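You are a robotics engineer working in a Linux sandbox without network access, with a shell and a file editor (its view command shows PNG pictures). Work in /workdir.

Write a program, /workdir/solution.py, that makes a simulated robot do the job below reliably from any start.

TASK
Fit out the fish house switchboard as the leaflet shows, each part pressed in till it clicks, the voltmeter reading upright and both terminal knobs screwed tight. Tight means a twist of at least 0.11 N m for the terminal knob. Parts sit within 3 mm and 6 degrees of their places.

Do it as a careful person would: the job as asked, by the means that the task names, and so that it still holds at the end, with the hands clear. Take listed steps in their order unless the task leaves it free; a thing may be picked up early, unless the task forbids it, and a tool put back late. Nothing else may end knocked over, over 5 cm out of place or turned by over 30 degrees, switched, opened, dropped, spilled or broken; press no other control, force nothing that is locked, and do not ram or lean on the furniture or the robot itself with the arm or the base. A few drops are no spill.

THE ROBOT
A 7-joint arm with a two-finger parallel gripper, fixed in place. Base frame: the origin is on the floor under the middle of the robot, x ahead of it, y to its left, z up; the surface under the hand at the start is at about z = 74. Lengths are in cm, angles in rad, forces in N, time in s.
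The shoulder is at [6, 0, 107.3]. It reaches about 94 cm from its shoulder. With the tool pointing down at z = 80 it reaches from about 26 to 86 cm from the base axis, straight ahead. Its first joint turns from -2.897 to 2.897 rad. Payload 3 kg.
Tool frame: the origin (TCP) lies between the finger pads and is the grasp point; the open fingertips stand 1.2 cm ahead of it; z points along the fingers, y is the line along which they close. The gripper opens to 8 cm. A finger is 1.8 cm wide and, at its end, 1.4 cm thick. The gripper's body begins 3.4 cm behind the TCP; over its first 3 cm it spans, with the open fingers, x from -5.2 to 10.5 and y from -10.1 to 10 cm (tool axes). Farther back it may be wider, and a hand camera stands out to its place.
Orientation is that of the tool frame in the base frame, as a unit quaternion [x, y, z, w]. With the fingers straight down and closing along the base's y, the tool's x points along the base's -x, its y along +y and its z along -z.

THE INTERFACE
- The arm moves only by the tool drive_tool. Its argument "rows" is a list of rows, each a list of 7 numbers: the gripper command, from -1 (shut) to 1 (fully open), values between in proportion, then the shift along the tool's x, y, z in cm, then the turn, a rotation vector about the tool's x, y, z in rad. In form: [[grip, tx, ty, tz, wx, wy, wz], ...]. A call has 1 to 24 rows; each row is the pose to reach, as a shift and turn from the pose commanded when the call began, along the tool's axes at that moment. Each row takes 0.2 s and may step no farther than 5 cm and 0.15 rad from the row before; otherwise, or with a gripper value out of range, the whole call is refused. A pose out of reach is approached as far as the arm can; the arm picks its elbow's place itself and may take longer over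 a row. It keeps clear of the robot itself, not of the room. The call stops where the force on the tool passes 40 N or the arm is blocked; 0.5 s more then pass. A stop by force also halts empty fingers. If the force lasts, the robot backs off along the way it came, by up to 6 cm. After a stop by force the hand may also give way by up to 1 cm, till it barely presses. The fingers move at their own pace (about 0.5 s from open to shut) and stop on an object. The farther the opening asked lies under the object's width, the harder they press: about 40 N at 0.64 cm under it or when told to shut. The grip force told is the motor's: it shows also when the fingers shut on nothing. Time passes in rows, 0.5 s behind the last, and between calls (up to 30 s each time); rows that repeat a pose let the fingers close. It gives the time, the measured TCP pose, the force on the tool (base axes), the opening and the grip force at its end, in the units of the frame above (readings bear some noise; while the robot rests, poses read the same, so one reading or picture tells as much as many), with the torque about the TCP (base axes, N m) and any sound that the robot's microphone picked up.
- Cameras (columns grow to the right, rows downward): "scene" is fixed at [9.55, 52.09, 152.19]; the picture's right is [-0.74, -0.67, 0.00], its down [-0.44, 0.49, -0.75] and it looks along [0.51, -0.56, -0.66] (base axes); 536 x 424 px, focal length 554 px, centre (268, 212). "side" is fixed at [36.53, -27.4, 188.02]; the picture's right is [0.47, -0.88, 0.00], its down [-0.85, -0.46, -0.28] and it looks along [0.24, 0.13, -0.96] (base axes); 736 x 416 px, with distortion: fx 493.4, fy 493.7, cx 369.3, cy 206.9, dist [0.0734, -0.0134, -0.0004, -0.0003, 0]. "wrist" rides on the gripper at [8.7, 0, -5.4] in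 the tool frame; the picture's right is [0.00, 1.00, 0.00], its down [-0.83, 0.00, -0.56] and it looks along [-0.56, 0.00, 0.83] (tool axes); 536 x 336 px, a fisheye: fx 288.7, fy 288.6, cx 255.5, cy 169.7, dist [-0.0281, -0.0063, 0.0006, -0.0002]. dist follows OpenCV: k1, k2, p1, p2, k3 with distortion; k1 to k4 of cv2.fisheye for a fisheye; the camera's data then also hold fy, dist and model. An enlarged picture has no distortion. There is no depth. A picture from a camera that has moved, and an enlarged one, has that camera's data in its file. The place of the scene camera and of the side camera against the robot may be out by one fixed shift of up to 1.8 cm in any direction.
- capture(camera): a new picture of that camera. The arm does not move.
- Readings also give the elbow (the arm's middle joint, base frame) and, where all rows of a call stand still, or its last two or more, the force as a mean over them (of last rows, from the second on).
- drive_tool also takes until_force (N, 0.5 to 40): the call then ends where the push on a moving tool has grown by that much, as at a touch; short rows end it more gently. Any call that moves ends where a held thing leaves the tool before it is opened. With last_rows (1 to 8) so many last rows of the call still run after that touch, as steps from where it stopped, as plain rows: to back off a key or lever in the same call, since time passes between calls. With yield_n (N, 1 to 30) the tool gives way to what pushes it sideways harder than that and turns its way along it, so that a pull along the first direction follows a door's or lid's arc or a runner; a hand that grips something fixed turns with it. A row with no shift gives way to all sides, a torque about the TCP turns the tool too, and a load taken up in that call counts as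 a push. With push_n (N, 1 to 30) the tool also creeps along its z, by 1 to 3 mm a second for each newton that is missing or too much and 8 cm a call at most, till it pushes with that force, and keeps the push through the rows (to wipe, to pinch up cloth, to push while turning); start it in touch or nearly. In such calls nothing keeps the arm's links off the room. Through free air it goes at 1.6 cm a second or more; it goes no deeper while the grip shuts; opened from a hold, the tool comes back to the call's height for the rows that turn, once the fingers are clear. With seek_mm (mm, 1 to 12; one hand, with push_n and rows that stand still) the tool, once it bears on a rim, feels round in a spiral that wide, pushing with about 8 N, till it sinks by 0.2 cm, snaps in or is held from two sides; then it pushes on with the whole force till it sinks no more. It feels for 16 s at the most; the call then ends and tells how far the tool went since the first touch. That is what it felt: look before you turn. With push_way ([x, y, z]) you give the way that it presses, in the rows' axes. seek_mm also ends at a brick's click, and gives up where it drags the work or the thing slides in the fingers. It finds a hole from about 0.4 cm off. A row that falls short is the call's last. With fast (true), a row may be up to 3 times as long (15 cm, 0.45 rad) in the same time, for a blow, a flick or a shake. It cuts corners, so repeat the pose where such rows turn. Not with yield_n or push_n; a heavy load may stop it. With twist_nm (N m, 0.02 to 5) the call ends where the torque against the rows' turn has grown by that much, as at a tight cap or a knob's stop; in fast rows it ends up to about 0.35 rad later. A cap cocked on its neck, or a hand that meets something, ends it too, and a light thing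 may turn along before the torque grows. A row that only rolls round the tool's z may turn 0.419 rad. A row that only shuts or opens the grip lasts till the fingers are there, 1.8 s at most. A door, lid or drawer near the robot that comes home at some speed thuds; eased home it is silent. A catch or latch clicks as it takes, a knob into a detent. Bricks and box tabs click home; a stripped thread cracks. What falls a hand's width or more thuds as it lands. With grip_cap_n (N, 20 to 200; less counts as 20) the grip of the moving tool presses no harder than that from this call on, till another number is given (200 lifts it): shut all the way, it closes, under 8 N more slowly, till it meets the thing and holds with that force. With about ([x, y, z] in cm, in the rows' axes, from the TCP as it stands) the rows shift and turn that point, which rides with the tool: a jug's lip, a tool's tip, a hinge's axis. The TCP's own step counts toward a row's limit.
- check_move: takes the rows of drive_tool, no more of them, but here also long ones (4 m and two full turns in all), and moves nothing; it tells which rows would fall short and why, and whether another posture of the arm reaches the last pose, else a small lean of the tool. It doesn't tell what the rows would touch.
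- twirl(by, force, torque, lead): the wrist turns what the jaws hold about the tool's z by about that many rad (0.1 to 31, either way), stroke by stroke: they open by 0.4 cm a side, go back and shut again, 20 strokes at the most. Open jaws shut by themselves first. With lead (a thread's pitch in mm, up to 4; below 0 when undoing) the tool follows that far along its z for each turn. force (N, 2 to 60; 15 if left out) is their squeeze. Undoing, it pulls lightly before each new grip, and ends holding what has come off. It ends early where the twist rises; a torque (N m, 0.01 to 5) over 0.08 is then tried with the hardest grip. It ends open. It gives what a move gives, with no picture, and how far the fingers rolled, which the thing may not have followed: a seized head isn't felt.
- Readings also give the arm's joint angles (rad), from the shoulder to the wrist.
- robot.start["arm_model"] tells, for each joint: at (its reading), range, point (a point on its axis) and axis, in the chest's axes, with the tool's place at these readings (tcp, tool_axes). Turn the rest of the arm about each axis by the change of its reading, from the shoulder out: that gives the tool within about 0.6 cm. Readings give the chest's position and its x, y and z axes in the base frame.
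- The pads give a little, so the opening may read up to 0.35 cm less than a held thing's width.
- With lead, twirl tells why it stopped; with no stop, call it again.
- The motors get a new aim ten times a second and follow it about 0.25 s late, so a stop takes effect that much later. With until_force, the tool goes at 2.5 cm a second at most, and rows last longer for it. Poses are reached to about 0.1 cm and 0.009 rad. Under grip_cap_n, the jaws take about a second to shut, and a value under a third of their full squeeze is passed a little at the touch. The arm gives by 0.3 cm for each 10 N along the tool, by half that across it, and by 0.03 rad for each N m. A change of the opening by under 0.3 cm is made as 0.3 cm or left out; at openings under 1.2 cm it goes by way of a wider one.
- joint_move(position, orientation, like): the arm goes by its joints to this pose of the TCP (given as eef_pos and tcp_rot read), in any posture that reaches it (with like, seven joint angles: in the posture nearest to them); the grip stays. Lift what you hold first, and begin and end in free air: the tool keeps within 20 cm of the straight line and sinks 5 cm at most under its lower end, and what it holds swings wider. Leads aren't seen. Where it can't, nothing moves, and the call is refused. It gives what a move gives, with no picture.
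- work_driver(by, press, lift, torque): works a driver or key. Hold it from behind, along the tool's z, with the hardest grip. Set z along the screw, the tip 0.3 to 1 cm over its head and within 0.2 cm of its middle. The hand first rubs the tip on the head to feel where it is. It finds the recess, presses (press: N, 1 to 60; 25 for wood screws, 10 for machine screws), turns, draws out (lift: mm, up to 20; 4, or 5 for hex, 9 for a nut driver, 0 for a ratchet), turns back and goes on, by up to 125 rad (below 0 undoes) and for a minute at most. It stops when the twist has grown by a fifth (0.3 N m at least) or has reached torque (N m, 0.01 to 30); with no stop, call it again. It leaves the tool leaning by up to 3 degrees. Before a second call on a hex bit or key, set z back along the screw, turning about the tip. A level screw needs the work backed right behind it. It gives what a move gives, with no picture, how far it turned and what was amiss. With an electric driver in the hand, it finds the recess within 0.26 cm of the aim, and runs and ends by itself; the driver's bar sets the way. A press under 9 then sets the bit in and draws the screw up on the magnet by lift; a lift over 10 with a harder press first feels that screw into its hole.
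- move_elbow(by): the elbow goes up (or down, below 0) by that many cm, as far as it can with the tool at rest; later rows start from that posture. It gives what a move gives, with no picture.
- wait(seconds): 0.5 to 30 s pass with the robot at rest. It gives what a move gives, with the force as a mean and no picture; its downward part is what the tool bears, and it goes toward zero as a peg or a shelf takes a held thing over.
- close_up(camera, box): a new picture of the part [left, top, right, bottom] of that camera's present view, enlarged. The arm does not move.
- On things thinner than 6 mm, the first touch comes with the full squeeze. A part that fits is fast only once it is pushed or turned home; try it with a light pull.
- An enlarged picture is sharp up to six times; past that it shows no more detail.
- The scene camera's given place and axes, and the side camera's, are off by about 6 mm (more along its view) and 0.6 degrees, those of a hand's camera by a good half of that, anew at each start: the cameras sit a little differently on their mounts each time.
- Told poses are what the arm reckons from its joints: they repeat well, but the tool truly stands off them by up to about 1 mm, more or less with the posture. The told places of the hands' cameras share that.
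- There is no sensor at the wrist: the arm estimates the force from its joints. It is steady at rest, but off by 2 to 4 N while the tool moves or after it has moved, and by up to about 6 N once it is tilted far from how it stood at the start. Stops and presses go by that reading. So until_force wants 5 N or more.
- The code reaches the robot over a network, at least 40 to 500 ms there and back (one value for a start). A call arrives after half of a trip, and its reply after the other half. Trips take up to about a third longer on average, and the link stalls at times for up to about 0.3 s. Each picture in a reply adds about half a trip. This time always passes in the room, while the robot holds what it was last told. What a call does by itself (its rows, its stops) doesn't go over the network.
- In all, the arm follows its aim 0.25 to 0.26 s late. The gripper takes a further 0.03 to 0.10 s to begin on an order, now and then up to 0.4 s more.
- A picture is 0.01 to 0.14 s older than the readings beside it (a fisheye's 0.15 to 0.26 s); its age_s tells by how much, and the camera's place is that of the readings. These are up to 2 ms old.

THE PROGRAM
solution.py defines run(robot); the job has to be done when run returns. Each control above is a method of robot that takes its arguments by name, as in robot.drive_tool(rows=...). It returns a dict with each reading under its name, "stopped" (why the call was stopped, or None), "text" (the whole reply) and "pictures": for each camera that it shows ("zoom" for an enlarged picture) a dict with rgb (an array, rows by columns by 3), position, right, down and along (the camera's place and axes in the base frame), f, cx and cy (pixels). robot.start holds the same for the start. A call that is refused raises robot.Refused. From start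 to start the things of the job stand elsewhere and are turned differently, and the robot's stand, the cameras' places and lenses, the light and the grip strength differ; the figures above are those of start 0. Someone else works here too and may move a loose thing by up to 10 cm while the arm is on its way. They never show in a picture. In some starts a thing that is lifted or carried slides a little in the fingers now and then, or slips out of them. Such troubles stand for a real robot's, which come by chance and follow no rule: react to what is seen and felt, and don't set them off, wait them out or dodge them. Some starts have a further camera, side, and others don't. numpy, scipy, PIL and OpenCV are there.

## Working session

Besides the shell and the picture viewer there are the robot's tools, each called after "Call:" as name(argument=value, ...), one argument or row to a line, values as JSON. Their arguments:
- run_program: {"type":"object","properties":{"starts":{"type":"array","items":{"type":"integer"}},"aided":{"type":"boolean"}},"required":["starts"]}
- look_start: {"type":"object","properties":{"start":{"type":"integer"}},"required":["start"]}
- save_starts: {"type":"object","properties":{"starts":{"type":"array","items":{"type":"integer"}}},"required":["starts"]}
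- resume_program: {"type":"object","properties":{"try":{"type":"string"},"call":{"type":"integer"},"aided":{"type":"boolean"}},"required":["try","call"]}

Start 0 reads:
time_s: 0.0
eef_pos: [29.45, -38.81, 107.93]
tcp_rot: [-0.001, 1.0, 0.0, 0.0]
ft_force: [0.0, 0.0, 0.0]
ft_torque: [0.0, 0.0, 0.0]
gripper_width: 7.99
finger_force: 0.1
joint angles: [-1.0, -0.288, -0.026, 2.363, -0.009, 1.066, -1.023]
elbow: [5.2, 0.76, 139.91]
chest position: [0.0, 0.0, 107.29]
chest axes: [[1.0, 0.0004, 0.0], [-0.0004, 1.0, 0.0], [0.0, 0.0, 1.0]]
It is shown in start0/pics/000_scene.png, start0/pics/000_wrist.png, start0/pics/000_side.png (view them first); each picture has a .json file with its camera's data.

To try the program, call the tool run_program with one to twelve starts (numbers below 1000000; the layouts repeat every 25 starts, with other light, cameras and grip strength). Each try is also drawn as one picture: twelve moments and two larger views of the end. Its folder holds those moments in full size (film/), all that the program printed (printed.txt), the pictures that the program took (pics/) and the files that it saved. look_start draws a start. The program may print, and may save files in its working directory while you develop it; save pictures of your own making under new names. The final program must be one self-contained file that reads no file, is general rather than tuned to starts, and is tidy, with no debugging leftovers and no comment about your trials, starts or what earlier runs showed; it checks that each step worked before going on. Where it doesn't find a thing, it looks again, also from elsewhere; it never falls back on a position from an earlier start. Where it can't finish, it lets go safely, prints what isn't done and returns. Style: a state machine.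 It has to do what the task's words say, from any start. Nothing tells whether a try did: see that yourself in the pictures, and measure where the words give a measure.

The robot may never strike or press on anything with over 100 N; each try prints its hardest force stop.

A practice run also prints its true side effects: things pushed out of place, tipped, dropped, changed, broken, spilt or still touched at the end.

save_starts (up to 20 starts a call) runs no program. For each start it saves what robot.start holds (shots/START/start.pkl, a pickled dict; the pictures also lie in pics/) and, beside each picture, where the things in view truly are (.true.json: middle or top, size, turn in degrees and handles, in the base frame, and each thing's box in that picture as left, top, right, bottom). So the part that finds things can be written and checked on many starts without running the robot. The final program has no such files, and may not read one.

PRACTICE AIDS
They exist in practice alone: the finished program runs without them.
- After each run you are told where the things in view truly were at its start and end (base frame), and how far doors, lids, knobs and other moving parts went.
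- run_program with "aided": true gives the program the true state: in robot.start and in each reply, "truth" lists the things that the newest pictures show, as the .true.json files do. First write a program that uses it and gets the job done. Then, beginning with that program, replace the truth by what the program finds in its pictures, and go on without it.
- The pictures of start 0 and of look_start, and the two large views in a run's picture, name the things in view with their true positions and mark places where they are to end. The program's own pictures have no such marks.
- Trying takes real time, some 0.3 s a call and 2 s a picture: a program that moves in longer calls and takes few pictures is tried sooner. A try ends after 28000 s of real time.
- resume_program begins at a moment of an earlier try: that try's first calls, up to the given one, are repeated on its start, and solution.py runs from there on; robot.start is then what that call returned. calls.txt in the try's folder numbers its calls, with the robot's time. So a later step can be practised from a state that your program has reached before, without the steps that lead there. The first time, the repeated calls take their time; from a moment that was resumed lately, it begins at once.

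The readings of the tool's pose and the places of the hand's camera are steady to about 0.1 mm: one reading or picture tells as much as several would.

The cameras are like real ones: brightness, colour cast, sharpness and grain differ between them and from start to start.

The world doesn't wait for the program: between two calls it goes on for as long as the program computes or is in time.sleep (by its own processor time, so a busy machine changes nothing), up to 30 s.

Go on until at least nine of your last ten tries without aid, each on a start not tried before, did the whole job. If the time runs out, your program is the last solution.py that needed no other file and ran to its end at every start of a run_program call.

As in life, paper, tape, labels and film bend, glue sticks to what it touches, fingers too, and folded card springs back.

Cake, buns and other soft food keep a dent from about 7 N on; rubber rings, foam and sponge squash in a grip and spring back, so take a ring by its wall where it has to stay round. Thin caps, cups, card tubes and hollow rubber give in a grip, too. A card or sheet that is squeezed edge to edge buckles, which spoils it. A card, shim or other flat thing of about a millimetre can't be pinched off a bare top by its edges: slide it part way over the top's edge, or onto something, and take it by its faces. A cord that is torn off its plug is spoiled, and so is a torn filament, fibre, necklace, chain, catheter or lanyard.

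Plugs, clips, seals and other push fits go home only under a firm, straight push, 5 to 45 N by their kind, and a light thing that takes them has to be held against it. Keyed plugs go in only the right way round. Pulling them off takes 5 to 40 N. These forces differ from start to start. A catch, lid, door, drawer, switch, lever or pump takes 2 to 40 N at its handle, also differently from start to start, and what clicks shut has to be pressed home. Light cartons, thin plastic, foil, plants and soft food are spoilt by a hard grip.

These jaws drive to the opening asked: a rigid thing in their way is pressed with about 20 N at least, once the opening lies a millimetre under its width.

```bash
cd /workdir; ls -laR . | head -50; cat start0/pics/*.json; nproc; free -g; python3 -c "import cv2, scipy, numpy; print(cv2.__version__, scipy.__version__, numpy.__version__)"; pip list 2>/dev/null
```

```text
.:
total 16
drwxr-xr-x  4 agent agent 4096 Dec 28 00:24 .
drwxr-xr-x 22 root  root  4096 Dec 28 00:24 ..
drwxr-xr-x  2 agent agent 4096 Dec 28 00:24 pics
drwxr-xr-x  3 agent agent 4096 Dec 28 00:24 start0

./pics:
total 8
drwxr-xr-x 2 agent agent 4096 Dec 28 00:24 .
drwxr-xr-x 4 agent agent 4096 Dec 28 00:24 ..

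./start0:
total 12
drwxr-xr-x 3 agent agent 4096 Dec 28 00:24 .
drwxr-xr-x 4 agent agent 4096 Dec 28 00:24 ..
drwxr-xr-x 2 agent agent 4096 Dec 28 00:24 pics

./start0/pics:
total 1052
drwxr-xr-x 2 agent agent   4096 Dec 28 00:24 .
drwxr-xr-x 3 agent agent   4096 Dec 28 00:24 ..
-rw-r--r-- 1 agent agent    194 Jan  1  1970 000_scene.json
-rw-r--r-- 1 agent agent 329412 Jan  1  1970 000_scene.png
-rw-r--r-- 1 agent agent    276 Jan  1  1970 000_side.json
-rw-r--r-- 1 agent agent 460597 Jan  1  1970 000_side.png
-rw-r--r-- 1 agent agent    272 Jan  1  1970 000_wrist.json
-rw-r--r-- 1 agent agent 258171 Jan  1  1970 000_wrist.png
{"position": [9.55, 52.09, 152.19], "right": [-0.7417, -0.6707, 0.0], "down": [-0.441, 0.4877, -0.7534], "along": [0.5053, -0.5588, -0.6575], "f": 554.5, "cx": 268.0, "cy": 212.0, "age_s": 0.04}{"position": [36.53, -27.4, 188.02], "right": [0.4739, -0.8806, 0.0], "down": [-0.8462, -0.4553, -0.2768], "along": [0.2438, 0.1312, -0.9609], "f": 493.4, "cx": 369.3, "cy": 206.9, "fy": 493.7, "dist": [0.0734, -0.0134, -0.0004, -0.0003, 0], "model": "radial", "age_s": 0.043}{"position": [20.74, -38.83, 113.28], "right": [-0.0021, 1.0, -0.0001], "down": [0.8275, 0.0018, 0.5614], "along": [0.5614, 0.001, -0.8275], "f": 288.7, "cx": 255.5, "cy": 169.7, "fy": 288.6, "dist": [-0.0281, -0.0063, 0.0006, -0.0002], "model": "fisheye", "age_s": 0.248}2
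               total        used        free      shared  buff/cache   available
Mem:               3           0           3           0           0           3
Swap:              0           0           0
4.12.0 1.16.1 2.3.5
```

View /workdir/start0/pics/000_scene.png

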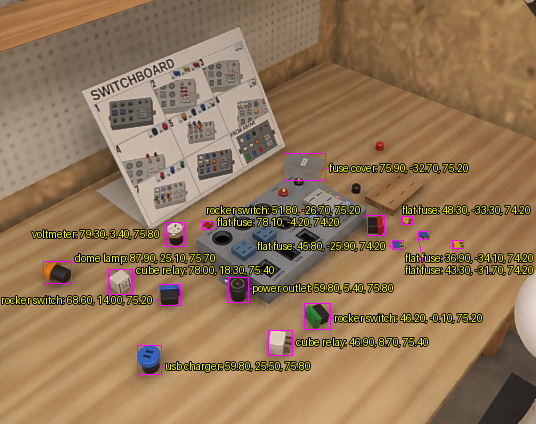

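View /workdir/start0/pics/000_wrist.png

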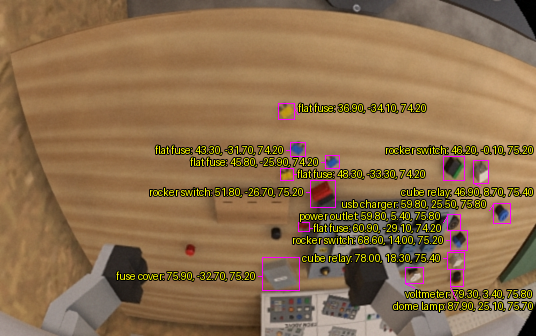

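View /workdir/start0/pics/000_side.png

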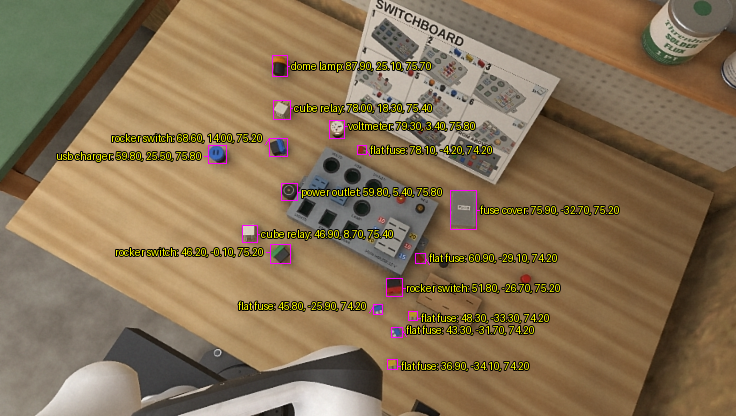

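Call:
save_starts(
  starts=[0,1,2,3,4,5,6,7,8,9,10,11,12],
)

```text
shots/0: start.pkl, pics/000_scene.true.json, pics/000_wrist.true.json, pics/000_side.true.json
shots/1: start.pkl, pics/000_scene.true.json, pics/000_wrist.true.json, pics/000_side.true.json
shots/2: start.pkl, pics/000_scene.true.json, pics/000_wrist.true.json, pics/000_side.true.json
shots/3: start.pkl, pics/000_scene.true.json, pics/000_wrist.true.json, pics/000_side.true.json
shots/4: start.pkl, pics/000_scene.true.json, pics/000_wrist.true.json, pics/000_side.true.json
shots/5: start.pkl, pics/000_scene.true.json, pics/000_wrist.true.json, pics/000_side.true.json
shots/6: start.pkl, pics/000_scene.true.json, pics/000_wrist.true.json, pics/000_side.true.json
shots/7: start.pkl, pics/000_scene.true.json, pics/000_wrist.true.json, pics/000_side.true.json
shots/8: start.pkl, pics/000_scene.true.json, pics/000_wrist.true.json, pics/000_side.true.json
shots/9: start.pkl, pics/000_scene.true.json, pics/000_wrist.true.json, pics/000_side.true.json
shots/10: start.pkl, pics/000_scene.true.json, pics/000_wrist.true.json, pics/000_side.true.json
shots/11: start.pkl, pics/000_scene.true.json, pics/000_wrist.true.json, pics/000_side.true.json
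shots/12: start.pkl, pics/000_scene.true.json, pics/000_wrist.true.json, pics/000_side.true.json
```

```bash
cd /workdir; ls -R shots/0; cat shots/0/pics/000_side.true.json; echo; python3 -c "
import pickle
d=pickle.load(open('shots/0/start.pkl','rb'))
for k,v in d.items():
    if k=='pictures':
        for c,p in v.items(): print(c,{a:(b.shape if a=='rgb' else b) for a,b in p.items()})
    else: print(k,repr(v))
"
```

```text
shots/0:
pics
start.pkl

shots/0/pics:
000_scene.json
000_scene.png
000_scene.true.json
000_side.json
000_side.png
000_side.true.json
000_wrist.json
000_wrist.png
000_wrist.true.json
{"time_s": 0.0, "things": [{"name": "flat fuse", "centre": [78.1, -4.2, 74.2], "size": [1.9, 0.5, 1.9], "yaw": -166.0, "tilt": 89, "foot_top_z": [74.0, 74.5], "box": [357, 145, 366, 154]}, {"name": "flat fuse", "centre": [48.3, -33.3, 74.2], "size": [1.9, 0.5, 1.9], "yaw": 114.0, "tilt": 89, "foot_top_z": [74.0, 74.5], "box": [408, 311, 417, 320]}, {"name": "flat fuse", "centre": [45.8, -25.9, 74.2], "size": [1.9, 0.5, 1.9], "yaw": 135.0, "tilt": 89, "foot_top_z": [74.0, 74.5], "box": [373, 304, 382, 314]}, {"name": "flat fuse", "centre": [60.9, -29.1, 74.2], "size": [1.9, 0.5, 1.9], "yaw": -113.0, "tilt": 89, "foot_top_z": [74.0, 74.5], "box": [415, 253, 425, 263]}, {"name": "flat fuse", "centre": [36.9, -34.1, 74.2], "size": [1.9, 0.5, 1.9], "yaw": 130.0, "tilt": 89, "foot_top_z": [74.0, 74.5], "box": [387, 359, 397, 369]}, {"name": "flat fuse", "centre": [43.3, -31.7, 74.2], "size": [1.9, 0.5, 1.9], "yaw": 55.0, "tilt": 89, "foot_top_z": [74.0, 74.5], "box": [391, 327, 402, 337]}, {"name": "fuse cover", "centre": [75.9, -32.7, 75.2], "size": [5.7, 8.5, 2.4], "yaw": -67.0, "tilt": 0, "foot_top_z": [74.0, 76.4], "box": [450, 190, 476, 229]}, {"name": "cube relay", "centre":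 [46.9, 8.7, 75.4], "size": [2.8, 2.8, 3.6], "yaw": -149.0, "tilt": 90, "foot_top_z": [74.0, 76.8], "box": [242, 225, 257, 242]}, {"name": "cube relay", "centre": [78.0, 18.3, 75.4], "size": [2.8, 2.8, 3.6], "yaw": 0.0, "tilt": 90, "foot_top_z": [74.0, 76.8], "box": [273, 100, 290, 119]}, {"name": "rocker switch", "centre": [46.2, -0.1, 75.2], "size": [2.5, 3.5, 3.3], "yaw": -107.0, "tilt": 83, "foot_top_z": [73.7, 76.6], "box": [270, 244, 290, 263]}, {"name": "rocker switch", "centre": [68.6, 14.0, 75.2], "size": [2.5, 3.5, 3.3], "yaw": 137.0, "tilt": 83, "foot_top_z": [73.7, 76.6], "box": [269, 138, 287, 156]}, {"name": "rocker switch", "centre": [51.8, -26.7, 75.2], "size": [2.5, 3.5, 3.3], "yaw": 37.0, "tilt": 83, "foot_top_z": [73.7, 76.6], "box": [386, 278, 402, 296]}, {"name": "voltmeter", "centre": [79.3, 3.4, 75.8], "size": [3.6, 3.6, 3.6], "yaw": 41.0, "tilt": 0, "foot_top_z": [74.0, 77.6], "box": [329, 120, 344, 138]}, {"name": "usb charger", "centre": [59.8, 25.5, 75.8], "size": [3.6, 3.6, 3.6], "yaw": -153.0, "tilt": 0, "foot_top_z": [74.0, 77.6], "box": [208, 145, 226, 163]}, {"name": "power outlet", "centre": [59.8, 5.4, 75.8], "size": [3.6, 3.6, 3.6], "yaw": -8.0, "tilt": 0, "foot_top_z": [74.0, 77.6], "box": [281, 183, 297, 200]}, {"name": "dome lamp", "centre": [87.9, 25.1, 75.7], "size": [3.6, 3.6, 4.7], "yaw": -157.0, "tilt": 81, "foot_top_z": [73.6, 77.9], "box": [272, 55, 287, 76]}]}
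stopped None
text 'time_s: 0.0\neef_pos: [29.45, -38.81, 107.93]\ntcp_rot: [-0.001, 1.0, 0.0, 0.0]\nft_force: [0.0, 0.0, 0.0]\nft_torque: [0.0, 0.0, 0.0]\ngripper_width: 7.99\nfinger_force: 0.1\njoint angles: [-1.0, -0.288, -0.026, 2.363, -0.009, 1.066, -1.023]\nelbow: [5.2, 0.76, 139.91]\nchest position: [0.0, 0.0, 107.29]\nchest axes: [[1.0, 0.0004, 0.0], [-0.0004, 1.0, 0.0], [0.0, 0.0, 1.0]]'
time_s 0.0
eef_pos [29.45, -38.81, 107.93]
tcp_rot [-0.001, 1.0, 0.0, 0.0]
ft_force [0.0, 0.0, 0.0]
ft_torque [0.0, 0.0, 0.0]
gripper_width 7.99
finger_force 0.1
joint angles [-1.0, -0.288, -0.026, 2.363, -0.009, 1.066, -1.023]
elbow [5.2, 0.76, 139.91]
chest position [0.0, 0.0, 107.29]
chest axes [[1.0, 0.0004, 0.0], [-0.0004, 1.0, 0.0], [0.0, 0.0, 1.0]]
scene {'position': array([  9.55,  52.09, 152.19]), 'right': array([-0.7417, -0.6707,  0.    ]), 'down': array([-0.441 ,  0.4877, -0.7534]), 'along': array([ 0.5053, -0.5588, -0.6575]), 'f': 554.5, 'cx': 268.0, 'cy': 212.0, 'age_s': 0.04, 'rgb': (424, 536, 3)}
wrist {'position': array([ 20.74, -38.83, 113.28]), 'right': array([-2.1e-03,  1.0e+00, -1.0e-04]), 'down': array([0.8275, 0.0018, 0.5614]), 'along': array([ 0.5614,  0.001 , -0.8275]), 'f': 288.7, 'cx': 255.5, 'cy': 169.7, 'fy': 288.6, 'dist': array([-0.0281, -0.0063,  0.0006, -0.0002]), 'model': 'fisheye', 'age_s': 0.248, 'rgb': (336, 536, 3)}
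side {'position': array([ 36.53, -27.4 , 188.02]), 'right': array([ 0.4739, -0.8806,  0.    ]), 'down': array([-0.8462, -0.4553, -0.2768]), 'along': array([ 0.2438,  0.1312, -0.9609]), 'f': 493.4, 'cx': 369.3, 'cy': 206.9, 'fy': 493.7, 'dist': array([ 0.0734, -0.0134, -0.0004, -0.0003,  0.    ]), 'model': 'radial', 'age_s': 0.043, 'rgb': (416, 736, 3)}
arm_model {'at': [-1.00042, -0.28815, -0.02583, 2.36265, -0.00855, 1.06727, -1.02206], 'range': [[-2.86234, 2.86234], [-1.72788, 1.72788], [-2.86234, 2.86234], [0.10472, 3.03687], [-2.86234, 2.86234], [-0.57596, 3.12414], [-3.64774, 2.07694]], 'point': [[6.0, 0.0, 0.0], [6.0, 0.0, 0.0], [1.15, 7.56, 30.3], [5.24, 0.79, 32.64], [24.83, -31.32, 21.33], [24.83, -31.32, 21.33], [29.42, -38.83, 10.63]], 'axis': [[0.0, 0.0, 1.0], [0.8417, 0.5399, 0.0], [-0.1534, 0.2392, 0.9588], [0.8548, 0.5189, 0.0073], [0.4575, -0.7469, -0.4826], [0.8527, 0.5224, -0.0002], [-0.0002, 0.0, -1.0]], 'slides': [False, False, False, False, False, False, False], 'tcp': [29.42, -38.83, 0.63], 'tool_axes': [[-1.0, -0.0009, 0.0002], [-0.0009, 1.0, 0.0], [-0.0002, 0.0, -1.0]]}
```

Call:
save_starts(
  starts=[13,14,15,16,17,18,19,20,21,22,23,24],
)

```text
shots/13: start.pkl, pics/000_scene.true.json, pics/000_wrist.true.json, pics/000_side.true.json
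shots/14: start.pkl, pics/000_scene.true.json, pics/000_wrist.true.json, pics/000_side.true.json
shots/15: start.pkl, pics/000_scene.true.json, pics/000_wrist.true.json, pics/000_side.true.json
shots/16: start.pkl, pics/000_scene.true.json, pics/000_wrist.true.json, pics/000_side.true.json
shots/17: start.pkl, pics/000_scene.true.json, pics/000_wrist.true.json, pics/000_side.true.json
shots/18: start.pkl, pics/000_scene.true.json, pics/000_wrist.true.json, pics/000_side.true.json
shots/19: start.pkl, pics/000_scene.true.json, pics/000_wrist.true.json, pics/000_side.true.json
shots/20: start.pkl, pics/000_scene.true.json, pics/000_wrist.true.json, pics/000_side.true.json
shots/21: start.pkl, pics/000_scene.true.json, pics/000_wrist.true.json, pics/000_side.true.json
shots/22: start.pkl, pics/000_scene.true.json, pics/000_wrist.true.json, pics/000_side.true.json
shots/23: start.pkl, pics/000_scene.true.json, pics/000_wrist.true.json, pics/000_side.true.json
shots/24: start.pkl, pics/000_scene.true.json, pics/000_wrist.true.json, pics/000_side.true.json
```

```bash
cd /workdir; cat > solution.py <<'E'
import numpy as np
def run(robot):
    for box in ([70,20,300,230],[170,170,380,320],[80,80,170,160],[140,60,220,130],[190,40,270,110]):
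        r=robot.close_up(camera="scene",box=box)
        print(r['text'])
        print({k:(v if k!='rgb' else v.shape) for k,v in r['pictures']['zoom'].items()})
    for box in ([340,0,570,190],[280,140,450,280],[400,230,560,340]):
        r=robot.close_up(camera="side",box=box)
        print({k:(v if k!='rgb' else v.shape) for k,v in r['pictures']['zoom'].items()})
    r=robot.close_up(camera="wrist",box=[200,100,360,260])
    print({k:(v if k!='rgb' else v.shape) for k,v in r['pictures']['zoom'].items()})
    print(r.keys())
    print(r.get('truth'))
E
```

```text
(no output)
```

Call:
run_program(
  starts=[0],
  aided=true,
)

```text
start 0: the program ran to its end; ended at 2 s after 9 calls; force stops 0; side effects: none; picture: runs/003_start0/film.png
truly, at the start (base frame, cm): flat fuse middle [78.1, -4.2, 74.2], turned -166.0 degrees; flat fuse middle [48.3, -33.3, 74.2], turned 114.0 degrees; flat fuse middle [45.8, -25.9, 74.2], turned 135.0 degrees; flat fuse middle [60.9, -29.1, 74.2], turned -113.0 degrees; flat fuse middle [36.9, -34.1, 74.2], turned 130.0 degrees; flat fuse middle [43.3, -31.7, 74.2], turned 55.0 degrees; fuse cover middle [75.9, -32.7, 75.2], turned -67.0 degrees; cube relay middle [46.9, 8.7, 75.4], turned -149.0 degrees; cube relay middle [78.0, 18.3, 75.4], turned 0.0 degrees; rocker switch middle [46.2, -0.1, 75.2], turned -107.0 degrees; rocker switch middle [68.6, 14.0, 75.2], turned 137.0 degrees; rocker switch middle [51.8, -26.7, 75.2], turned 37.0 degrees; voltmeter middle [79.3, 3.4, 75.8], turned 41.0 degrees; usb charger middle [59.8, 25.5, 75.8], turned -153.0 degrees; power outlet middle [59.8, 5.4, 75.8], turned -8.0 degrees; dome lamp middle [87.9, 25.1, 75.7], turned -157.0 degrees
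truly, at the end (base frame, cm): flat fuse middle [78.1, -4.2, 74.2], turned -166.0 degrees; flat fuse middle [48.3, -33.3, 74.2], turned 114.0 degrees; flat fuse middle [45.8, -25.9, 74.2], turned 135.0 degrees; flat fuse middle [60.9, -29.1, 74.2], turned -113.0 degrees; flat fuse middle [36.9, -34.1, 74.2], turned 130.0 degrees; flat fuse middle [43.3, -31.7, 74.2], turned 55.0 degrees; fuse cover middle [75.9, -32.7, 75.2], turned -67.0 degrees; cube relay middle [46.9, 8.7, 75.4], turned -149.0 degrees; cube relay middle [78.0, 18.3, 75.4], turned 0.0 degrees; rocker switch middle [46.2, -0.1, 75.2], turned -107.0 degrees; rocker switch middle [68.6, 14.0, 75.2], turned 137.0 degrees; rocker switch middle [51.8, -26.7, 75.2], turned 37.0 degrees; voltmeter middle [79.3, 3.4, 75.8], turned 41.0 degrees; usb charger middle [59.8, 25.5, 75.8], turned -153.0 degrees; power outlet middle [59.8, 5.4, 75.8], turned -8.0 degrees; dome lamp middle [87.9, 25.1, 75.7], turned -157.0 degrees

{'position': array([ 20.72, -38.83, 113.28]), 'right': array([-1.7e-03,  1.0e+00, -2.0e-04]), 'down': array([0.8275, 0.0015, 0.5615]), 'along': array([ 5.615e-01,  8.000e-04, -8.275e-01]), 'f': 891.3, 'cx': 181.8, 'cy': 231.2, 'age_s': 0.223, 'rgb': (536, 536, 3)}
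dict_keys(['stopped', 'text', '3.09 times; it has an f, cx and cy of its own', 'truth', 'pictures'])
[{'name': 'flat fuse', 'centre': [78.1, -4.2, 74.2], 'size': [1.9, 0.5, 1.9], 'yaw': -166.0, 'tilt': 89, 'foot_top_z': [74.0, 74.5]}, {'name': 'flat fuse', 'centre': [48.3, -33.3, 74.2], 'size': [1.9, 0.5, 1.9], 'yaw': 114.0, 'tilt': 89, 'foot_top_z': [74.0, 74.5]}, {'name': 'flat fuse', 'centre': [45.8, -25.9, 74.2], 'size': [1.9, 0.5, 1.9], 'yaw': 135.0, 'tilt': 89, 'foot_top_z': [74.0, 74.5]}, {'name': 'flat fuse', 'centre': [60.9, -29.1, 74.2], 'size': [1.9, 0.5, 1.9], 'yaw': -113.0, 'tilt': 89, 'foot_top_z': [74.0, 74.5]}, {'name': 'flat fuse', 'centre': [36.9, -34.1, 74.2], 'size': [1.9, 0.5, 1.9], 'yaw': 130.0, 'tilt': 89, 'foot_top_z': [74.0, 74.5]}, {'name': 'flat fuse', 'centre': [43.3, -31.7, 74.2], 'size': [1.9, 0.5, 1.9], 'yaw': 55.0, 'tilt': 89, 'foot_top_z': [74.0, 74.5]}, {'name': 'fuse cover', 'centre': [75.9, -32.7, 75.2], 'size': [5.7, 8.5, 2.4], 'yaw': -67.0, 'tilt': 0, 'foot_top_z': [74.0, 76.4]}, {'name': 'cube relay', 'centre': [46.9, 8.7, 75.4], 'size': [2.8, 2.8, 3.6], 'yaw': -149.0, 'tilt': 90, 'foot_top_z': [74.0, 76.8]}, {'name': 'cube relay', 'centre': [78.0, 18.3, 75.4], 'size': [2.8, 2.8, 3.6], 'yaw': 0.0, 'tilt': 90, 'foot_top_z': [74.0, 76.8]}, {'name': 'rocker switch', 'centre': [46.2, -0.1, 75.2], 'size': [2.5, 3.5, 3.3], 'yaw': -107.0, 'tilt': 83, 'foot_top_z': [73.7, 76.6]}, {'name': 'rocker switch', 'centre': [68.6, 14.0, 75.2], 'size': [2.5, 3.5, 3.3], 'yaw': 137.0, 'tilt': 83, 'foot_top_z': [73.7, 76.6]}, {'name': 'rocker switch', 'centre': [51.8, -26.7, 75.2], 'size': [2.5, 3.5, 3.3], 'yaw': 37.0, 'tilt': 83, 'foot_top_z': [73.7, 76.6]}, {'name': 'voltmeter', 'centre': [79.3, 3.4, 75.8], 'size': [3.6, 3.6, 3.6], 'yaw': 41.0, 'tilt':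 0, 'foot_top_z': [74.0, 77.6]}, {'name': 'usb charger', 'centre': [59.8, 25.5, 75.8], 'size': [3.6, 3.6, 3.6], 'yaw': -153.0, 'tilt': 0, 'foot_top_z': [74.0, 77.6]}, {'name': 'power outlet', 'centre': [59.8, 5.4, 75.8], 'size': [3.6, 3.6, 3.6], 'yaw': -8.0, 'tilt': 0, 'foot_top_z': [74.0, 77.6]}, {'name': 'dome lamp', 'centre': [87.9, 25.1, 75.7], 'size': [3.6, 3.6, 4.7], 'yaw': -157.0, 'tilt': 81, 'foot_top_z': [73.6, 77.9]}]
```

```bash
cd /workdir; ls -R runs/003_start0; cat runs/003_start0/printed.txt | head -30; cat runs/003_start0/calls.txt
```

```text
runs/003_start0:
calls.txt
film
film.png
pics
printed.txt
solution.py

runs/003_start0/film:
00_0s.png
01_0s.png
02_0s.png
03_0s.png
04_0s.png
05_0s.png
06_2s.png
07_2s.png
08_2s.png
09_2s.png
10_2s.png
11_2s.png

runs/003_start0/pics:
000_scene.json
000_scene.png
000_side.json
000_side.png
000_wrist.json
000_wrist.png
001_zoom.json
001_zoom.png
002_zoom.json
002_zoom.png
003_zoom.json
003_zoom.png
004_zoom.json
004_zoom.png
005_zoom.json
005_zoom.png
006_zoom.json
006_zoom.png
007_zoom.json
007_zoom.png
008_zoom.json
008_zoom.png
009_zoom.json
009_zoom.png
2.02 times; it has an f, cx and cy of its own
{'position': array([  9.55,  52.09, 152.19]), 'right': array([-0.7417, -0.6707,  0.    ]), 'down': array([-0.441 ,  0.4877, -0.7534]), 'along': array([ 0.5053, -0.5588, -0.6575]), 'f': 1119.7, 'cx': 435.6, 'cy': 387.7, 'age_s': 0.027, 'rgb': (424, 536, 3)}
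2.55 times; it has an f, cx and cy of its own
{'position': array([  9.55,  52.09, 152.19]), 'right': array([-0.7417, -0.6707,  0.    ]), 'down': array([-0.441 ,  0.4877, -0.7534]), 'along': array([ 0.5053, -0.5588, -0.6575]), 'f': 1415.4, 'cx': 250.1, 'cy': 127.8, 'age_s': 0.032, 'rgb': (424, 536, 3)}
5.30 times; it has an f, cx and cy of its own
{'position': array([  9.55,  52.09, 152.19]), 'right': array([-0.7417, -0.6707,  0.    ]), 'down': array([-0.441 ,  0.4877, -0.7534]), 'along': array([ 0.5053, -0.5588, -0.6575]), 'f': 2939.1, 'cx': 1025.9, 'cy': 699.6, 'age_s': 0.037, 'rgb': (424, 536, 3)}
6.06 times; it has an f, cx and cy of its own
{'position': array([  9.55,  52.09, 152.19]), 'right': array([-0.7417, -0.6707,  0.    ]), 'down': array([-0.441 ,  0.4877, -0.7534]), 'along': array([ 0.5053, -0.5588, -0.6575]), 'f': 3359.0, 'cx': 801.0, 'cy': 920.7, 'age_s': 0.054, 'rgb': (424, 536, 3)}
6.06 times; it has an f, cx and cy of its own
{'position': array([  9.55,  52.09, 152.19]), 'right': array([-0.7417, -0.6707,  0.    ]), 'down': array([-0.441 ,  0.4877, -0.7534]), 'along': array([ 0.5053, -0.5588, -0.6575]), 'f': 3359.0, 'cx': 498.2, 'cy': 1041.8, 'age_s': 0.039, 'rgb': (424, 536, 3)}
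{'position': array([ 36.53, -27.4 , 188.02]), 'right': array([ 0.4739, -0.8806,  0.    ]), 'down': array([-0.8462, -0.4553, -0.2768]), 'along': array([ 0.2438,  0.1312, -0.9609]), 'f': 1094.8, 'cx': 180.2, 'cy': 452.9, 'age_s': 0.027, 'rgb': (416, 736, 3)}
{'position': array([ 36.53, -27.4 , 188.02]), 'right': array([ 0.4739, -0.8806,  0.    ]), 'down': array([-0.8462, -0.4553, -0.2768]), 'along': array([ 0.2438,  0.1312, -0.9609]), 'f': 1469.8, 'cx': 380.7, 'cy': 198.7, 'age_s': 0.042, 'rgb': (416, 736, 3)}
{'position': array([ 36.53, -27.4 , 188.02]), 'right': array([ 0.4739, -0.8806,  0.    ]), 'down': array([-0.8462, -0.4553, -0.2768]), 'along': array([ 0.2438,  0.1312, -0.9609]), 'f': 1875.4, 'cx': -48.9, 'cy': -87.2, 'age_s': 0.049, 'rgb': (416, 736, 3)}
{'position': array([ 20.72, -38.83, 113.28]), 'right': array([-1.7e-03,  1.0e+00, -2.0e-04]), 'down': array([0.8275, 0.0015, 0.5615]), 'along': array([ 5.615e-01,  8.000e-04, -8.275e-01]), 'f': 891.3, 'cx': 181.8, 'cy': 231.2, 'age_s': 0.223, 'rgb': (536, 536, 3)}
dict_keys(['stopped', 'text', '3.09 times; it has an f, cx and cy of its own', 'truth', 'pictures'])
[{'name': 'flat fuse', 'centre': [78.1, -4.2, 74.2], 'size': [1.9, 0.5, 1.9], 'yaw': -166.0, 'tilt': 89, 'foot_top_z': [74.0, 74.5]}, {'name': 'flat fuse', 'centre': [48.3, -33.3, 74.2], 'size': [1.9, 0.5, 1.9], 'yaw': 114.0, 'tilt': 89, 'foot_top_z': [74.0, 74.5]}, {'name': 'flat fuse', 'centre': [45.8, -25.9, 74.2], 'size': [1.9, 0.5, 1.9], 'yaw': 135.0, 'tilt': 89, 'foot_top_z': [74.0, 74.5]}, {'name': 'flat fuse', 'centre': [60.9, -29.1, 74.2], 'size': [1.9, 0.5, 1.9], 'yaw': -113.0, 'tilt': 89, 'foot_top_z': [74.0, 74.5]}, {'name': 'flat fuse', 'centre': [36.9, -34.1, 74.2], 'size': [1.9, 0.5, 1.9], 'yaw': 130.0, 'tilt': 89, 'foot_top_z': [74.0, 74.5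]}, {'name': 'flat fuse', 'centre': [43.3, -31.7, 74.2], 'size': [1.9, 0.5, 1.9], 'yaw': 55.0, 'tilt': 89, 'foot_top_z': [74.0, 74.5]}, {'name': 'fuse cover', 'centre': [75.9, -32.7, 75.2], 'size': [5.7, 8.5, 2.4], 'yaw': -67.0, 'tilt': 0, 'foot_top_z': [74.0, 76.4]}, {'name': 'cube relay', 'centre': [46.9, 8.7, 75.4], 'size': [2.8, 2.8, 3.6], 'yaw': -149.0, 'tilt': 90, 'foot_top_z': [74.0, 76.8]}, {'name': 'cube relay', 'centre': [78.0, 18.3, 75.4], 'size': [2.8, 2.8, 3.6], 'yaw': 0.0, 'tilt': 90, 'foot_top_z': [74.0, 76.8]}, {'name': 'rocker switch', 'centre': [46.2, -0.1, 75.2], 'size': [2.5, 3.5, 3.3], 'yaw': -107.0, 'tilt': 83, 'foot_top_z': [73.7, 76.6]}, {'name': 'rocker switch', 'centre': [68.6, 14.0, 75.2], 'size': [2.5, 3.5, 3.3], 'yaw': 137.0, 'tilt': 83, 'foot_top_z': [73.7, 76.6]}, {'name': 'rocker switch', 'centre': [51.8, -26.7, 75.2], 'size': [2.5, 3.5, 3.3], 'yaw': 37.0, 'tilt': 83, 'foot_top_z': [73.7, 76.6]}, {'name': 'voltmeter', 'centre': [79.3, 3.4, 75.8], 'size': [3.6, 3.6, 3.6], 'yaw': 41.0, 'tilt': 0, 'foot_top_z': [74.0, 77.6]}, {'name': 'usb charger', 'centre': [59.8, 25.5, 75.8], 'size': [3.6, 3.6, 3.6], 'yaw': -153.0, 'tilt': 0, 'foot_top_z': [74.0, 77.6]}, {'name': 'power outlet', 'centre': [59.8, 5.4, 75.8], 'size': [3.6, 3.6, 3.6], 'yaw': -8.0, 'tilt': 0, 'foot_top_z': [74.0, 77.6]}, {'name': 'dome lamp', 'centre': [87.9, 25.1, 75.7], 'size': [3.6, 3.6, 4.7], 'yaw': -157.0, 'tilt': 81, 'foot_top_z': [73.6, 77.9]}]
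1 0.1 s close_up
2 0.4 s close_up
3 0.7 s close_up
4 0.9 s close_up
5 1.2 s close_up
6 1.4 s close_up
7 1.7 s close_up
8 1.9 s close_up
9 2.2 s close_up
```

View /workdir/runs/003_start0/pics/001_zoom.png

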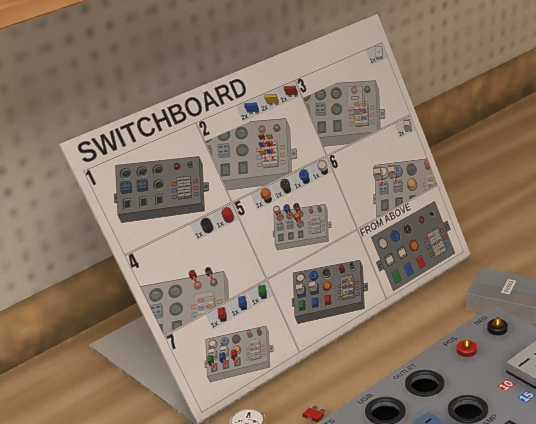

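View /workdir/runs/003_start0/pics/007_zoom.png

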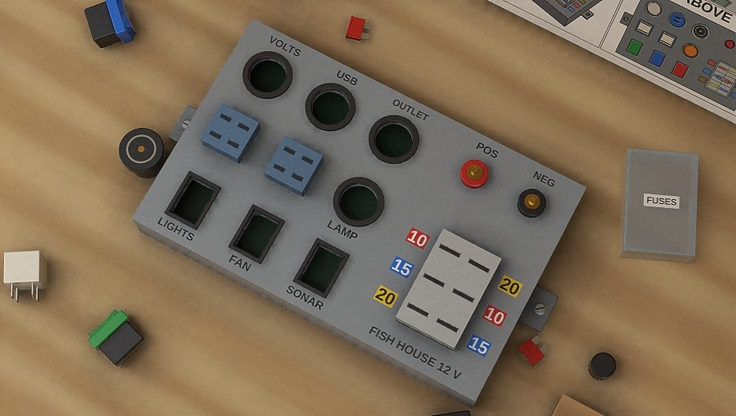

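View /workdir/runs/003_start0/film.png

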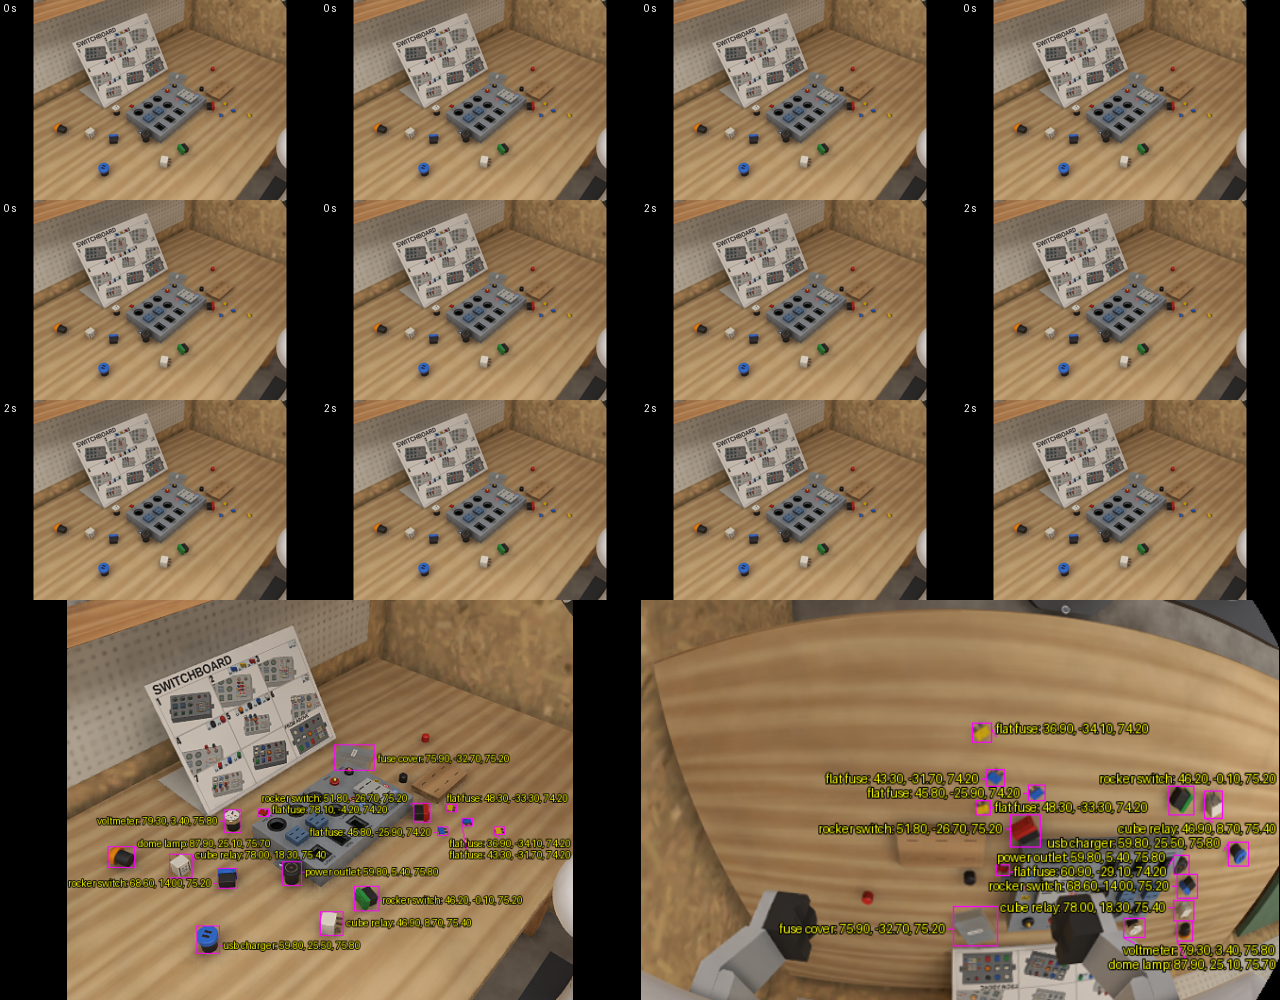

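```bash
cd /workdir; mkdir -p tmp; python3 -c "
import cv2,numpy as np,pickle,json
ims=[cv2.imread(f'runs/003_start0/pics/00{i}_zoom.png') for i in (2,3,4,5)]
cv2.imwrite('tmp/a.png',np.vstack([np.hstack(ims[:2]),np.hstack(ims[2:])]))
ims=[cv2.imread(f'runs/003_start0/pics/00{i}_zoom.png') for i in (6,8)]
cv2.imwrite('tmp/b.png',np.vstack(ims))
for k in range(3):
  ims=[]
  for s in range(k*9,k*9+9):
    if s>24: ims.append(np.zeros((424,536,3),np.uint8)); continue
    d=pickle.load(open(f'shots/{s}/start.pkl','rb'))
    p=d['pictures']
    print(s,list(p), d['eef_pos'],d['tcp_rot'],d['chest position'],[ (np.round(p[c]['position']).tolist(),p[c]['rgb'].shape[:2],p[c]['f']) for c in p])
    im=cv2.resize(p['scene']['rgb'][:,:,::-1],(536,424)).copy(); cv2.putText(im,str(s),(5,25),0,1,(0,255,255),2); ims.append(im)
  cv2.imwrite(f'tmp/m{k}.png',np.vstack([np.hstack(ims[i*3:i*3+3]) for i in range(3)]))
"
```

```text
0 ['scene', 'wrist', 'side'] [29.45, -38.81, 107.93] [-0.001, 1.0, 0.0, 0.0] [0.0, 0.0, 107.29] [([10.0, 52.0, 152.0], (424, 536), 554.5), ([21.0, -39.0, 113.0], (336, 536), 288.7), ([37.0, -27.0, 188.0], (416, 736), 493.4)]
1 ['scene', 'wrist', 'side'] [53.38, 6.87, 104.03] [0.001, 1.0, 0.0, -0.001] [0.0, -0.01, 107.3] [([18.0, -48.0, 160.0], (424, 536), 474.7), ([45.0, 7.0, 109.0], (336, 536), 288.7), ([11.0, 72.0, 140.0], (416, 736), 504.0)]
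2 ['scene', 'wrist', 'side'] [40.94, 15.15, 101.6] [-0.001, 1.0, -0.002, -0.001] [0.0, -0.0, 107.29] [([13.0, -43.0, 145.0], (424, 536), 464.0), ([32.0, 15.0, 107.0], (336, 536), 288.7), ([41.0, -1.0, 182.0], (416, 736), 388.1)]
3 ['scene', 'wrist', 'side'] [37.09, 41.96, 103.36] [0.0, 1.0, 0.001, 0.0] [0.01, -0.0, 107.3] [([5.0, -48.0, 155.0], (424, 536), 475.9), ([28.0, 42.0, 109.0], (336, 536), 288.7), ([33.0, 23.0, 188.0], (416, 736), 515.8)]
4 ['scene', 'wrist', 'side'] [38.94, -8.58, 109.59] [0.0, 1.0, 0.0, -0.001] [0.0, -0.01, 107.31] [([-9.0, -42.0, 160.0], (424, 536), 466.2), ([30.0, -9.0, 115.0], (336, 536), 288.7), ([4.0, -2.0, 209.0], (416, 736), 550.4)]
5 ['scene', 'wrist', 'side'] [34.54, 32.11, 108.12] [0.0, 1.0, 0.0, 0.0] [0.0, -0.01, 107.3] [([-2.0, -37.0, 152.0], (424, 536), 534.4), ([26.0, 32.0, 113.0], (336, 536), 288.7), ([34.0, -1.0, 186.0], (416, 736), 443.8)]
6 ['scene', 'wrist', 'side'] [43.92, -20.8, 101.66] [-0.004, 1.0, -0.002, 0.001] [-0.0, 0.0, 107.29] [([25.0, 58.0, 168.0], (424, 536), 434.4), ([35.0, -21.0, 107.0], (336, 536), 288.7), ([3.0, -10.0, 210.0], (416, 736), 550.4)]
7 ['scene', 'wrist', 'side'] [51.99, -10.16, 107.57] [0.0, 1.0, 0.0, 0.0] [-0.01, 0.0, 107.3] [([4.0, -64.0, 141.0], (424, 536), 490.9), ([43.0, -10.0, 113.0], (336, 536), 288.7), ([74.0, 6.0, 186.0], (416, 736), 550.4)]
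8 ['scene', 'wrist', 'side'] [45.56, 8.94, 103.03] [0.0, 1.0, 0.0, 0.001] [0.0, -0.0, 107.3] [([36.0, -56.0, 164.0], (424, 536), 434.0), ([37.0, 9.0, 108.0], (336, 536), 288.7), ([14.0, -17.0, 218.0], (416, 736), 550.4)]
9 ['scene', 'wrist', 'side'] [47.29, 10.85, 101.26] [0.0, 1.0, 0.0, 0.0] [-0.01, -0.01, 107.28] [([16.0, -73.0, 159.0], (424, 536), 484.1), ([39.0, 11.0, 107.0], (336, 536), 288.7), ([24.0, -16.0, 184.0], (416, 736), 420.9)]
10 ['scene', 'wrist', 'side'] [34.21, -26.74, 103.65] [0.0, 1.0, 0.0, 0.001] [-0.0, -0.02, 107.29] [([-9.0, -76.0, 122.0], (424, 536), 477.0), ([26.0, -27.0, 109.0], (336, 536), 288.7), ([-4.0, 48.0, 193.0], (416, 736), 550.4)]
11 ['scene', 'wrist', 'side'] [50.58, 15.14, 99.89] [-0.001, 1.0, 0.0, -0.001] [0.01, 0.02, 107.3] [([15.0, -64.0, 137.0], (424, 536), 497.1), ([42.0, 15.0, 105.0], (336, 536), 288.7), ([30.0, 2.0, 180.0], (416, 736), 466.4)]
12 ['scene', 'wrist', 'side'] [43.12, -4.06, 102.6] [0.0, 1.0, 0.0, 0.0] [0.01, -0.02, 107.31] [([65.0, 2.0, 183.0], (424, 536), 504.4), ([34.0, -4.0, 108.0], (336, 536), 288.7), ([20.0, 51.0, 158.0], (416, 736), 483.8)]
13 ['scene', 'wrist', 'side'] [41.66, -24.85, 100.33] [-0.001, 1.0, 0.001, 0.001] [-0.01, -0.01, 107.31] [([33.0, 2.0, 179.0], (424, 536), 484.3), ([33.0, -25.0, 106.0], (336, 536), 288.7), ([96.0, 10.0, 212.0], (416, 736), 550.4)]
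14 ['scene', 'wrist', 'side'] [47.91, 25.84, 108.02] [-0.001, 1.0, 0.0, 0.0] [-0.01, -0.01, 107.29] [([19.0, -43.0, 162.0], (424, 536), 503.8), ([39.0, 26.0, 113.0], (336, 536), 288.7), ([61.0, 13.0, 186.0], (416, 736), 550.4)]
15 ['scene', 'wrist', 'side'] [49.37, -0.07, 107.16] [0.0, 1.0, 0.0, 0.0] [0.01, -0.0, 107.3] [([28.0, 31.0, 181.0], (424, 536), 511.0), ([41.0, -0.0, 112.0], (336, 536), 288.7), ([101.0, 32.0, 214.0], (416, 736), 550.4)]
16 ['scene', 'wrist', 'side'] [50.86, -5.29, 103.71] [0.001, 1.0, 0.0, 0.001] [0.0, -0.01, 107.3] [([-2.0, -66.0, 142.0], (424, 536), 498.5), ([42.0, -5.0, 109.0], (336, 536), 288.7), ([91.0, 8.0, 219.0], (416, 736), 550.4)]
17 ['scene', 'wrist', 'side'] [40.45, 15.74, 100.74] [0.0, 1.0, 0.0, 0.0] [-0.01, 0.01, 107.3] [([20.0, -71.0, 158.0], (424, 536), 388.5), ([32.0, 16.0, 106.0], (336, 536), 288.7), ([37.0, -5.0, 187.0], (416, 736), 456.4)]
18 ['scene', 'wrist', 'side'] [40.0, 39.09, 100.25] [0.0, 1.0, -0.001, -0.001] [0.0, -0.01, 107.3] [([14.0, -66.0, 157.0], (424, 536), 472.1), ([31.0, 39.0, 106.0], (336, 536), 288.7), ([25.0, 20.0, 182.0], (416, 736), 487.5)]
19 ['scene', 'wrist', 'side'] [48.31, 8.78, 105.61] [0.002, 1.0, 0.0, 0.0] [0.01, -0.01, 107.29] [([32.0, 96.0, 152.0], (424, 536), 491.7), ([40.0, 9.0, 111.0], (336, 536), 288.7), ([28.0, 20.0, 183.0], (416, 736), 519.4)]
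20 ['scene', 'wrist', 'side'] [38.26, 37.77, 101.44] [0.0, 1.0, -0.001, 0.0] [-0.01, -0.01, 107.3] [([98.0, 90.0, 150.0], (424, 536), 532.7), ([30.0, 38.0, 107.0], (336, 536), 288.7), ([33.0, -14.0, 184.0], (416, 736), 550.4)]
21 ['scene', 'wrist', 'side'] [46.34, 0.32, 100.09] [0.0, 1.0, 0.0, -0.001] [0.01, 0.01, 107.3] [([17.0, 73.0, 154.0], (424, 536), 464.9), ([38.0, 0.0, 105.0], (336, 536), 288.7), ([35.0, -14.0, 184.0], (416, 736), 404.8)]
22 ['scene', 'wrist', 'side'] [38.11, 29.98, 104.45] [0.0, 1.0, 0.0, 0.0] [-0.02, -0.01, 107.3] [([10.0, -56.0, 143.0], (424, 536), 504.3), ([29.0, 30.0, 110.0], (336, 536), 288.7), ([33.0, 36.0, 176.0], (416, 736), 403.9)]
23 ['scene', 'wrist', 'side'] [52.55, 1.24, 101.93] [0.0, 1.0, 0.0, 0.0] [0.0, 0.01, 107.32] [([-15.0, -45.0, 164.0], (424, 536), 473.0), ([44.0, 1.0, 107.0], (336, 536), 288.7), ([35.0, -17.0, 187.0], (416, 736), 452.8)]
24 ['scene', 'wrist', 'side'] [45.15, -17.92, 99.46] [0.0, 1.0, -0.001, 0.001] [-0.0, -0.01, 107.29] [([-14.0, 92.0, 152.0], (424, 536), 582.5), ([36.0, -18.0, 105.0], (336, 536), 288.7), ([43.0, 15.0, 180.0], (416, 736), 423.1)]
```

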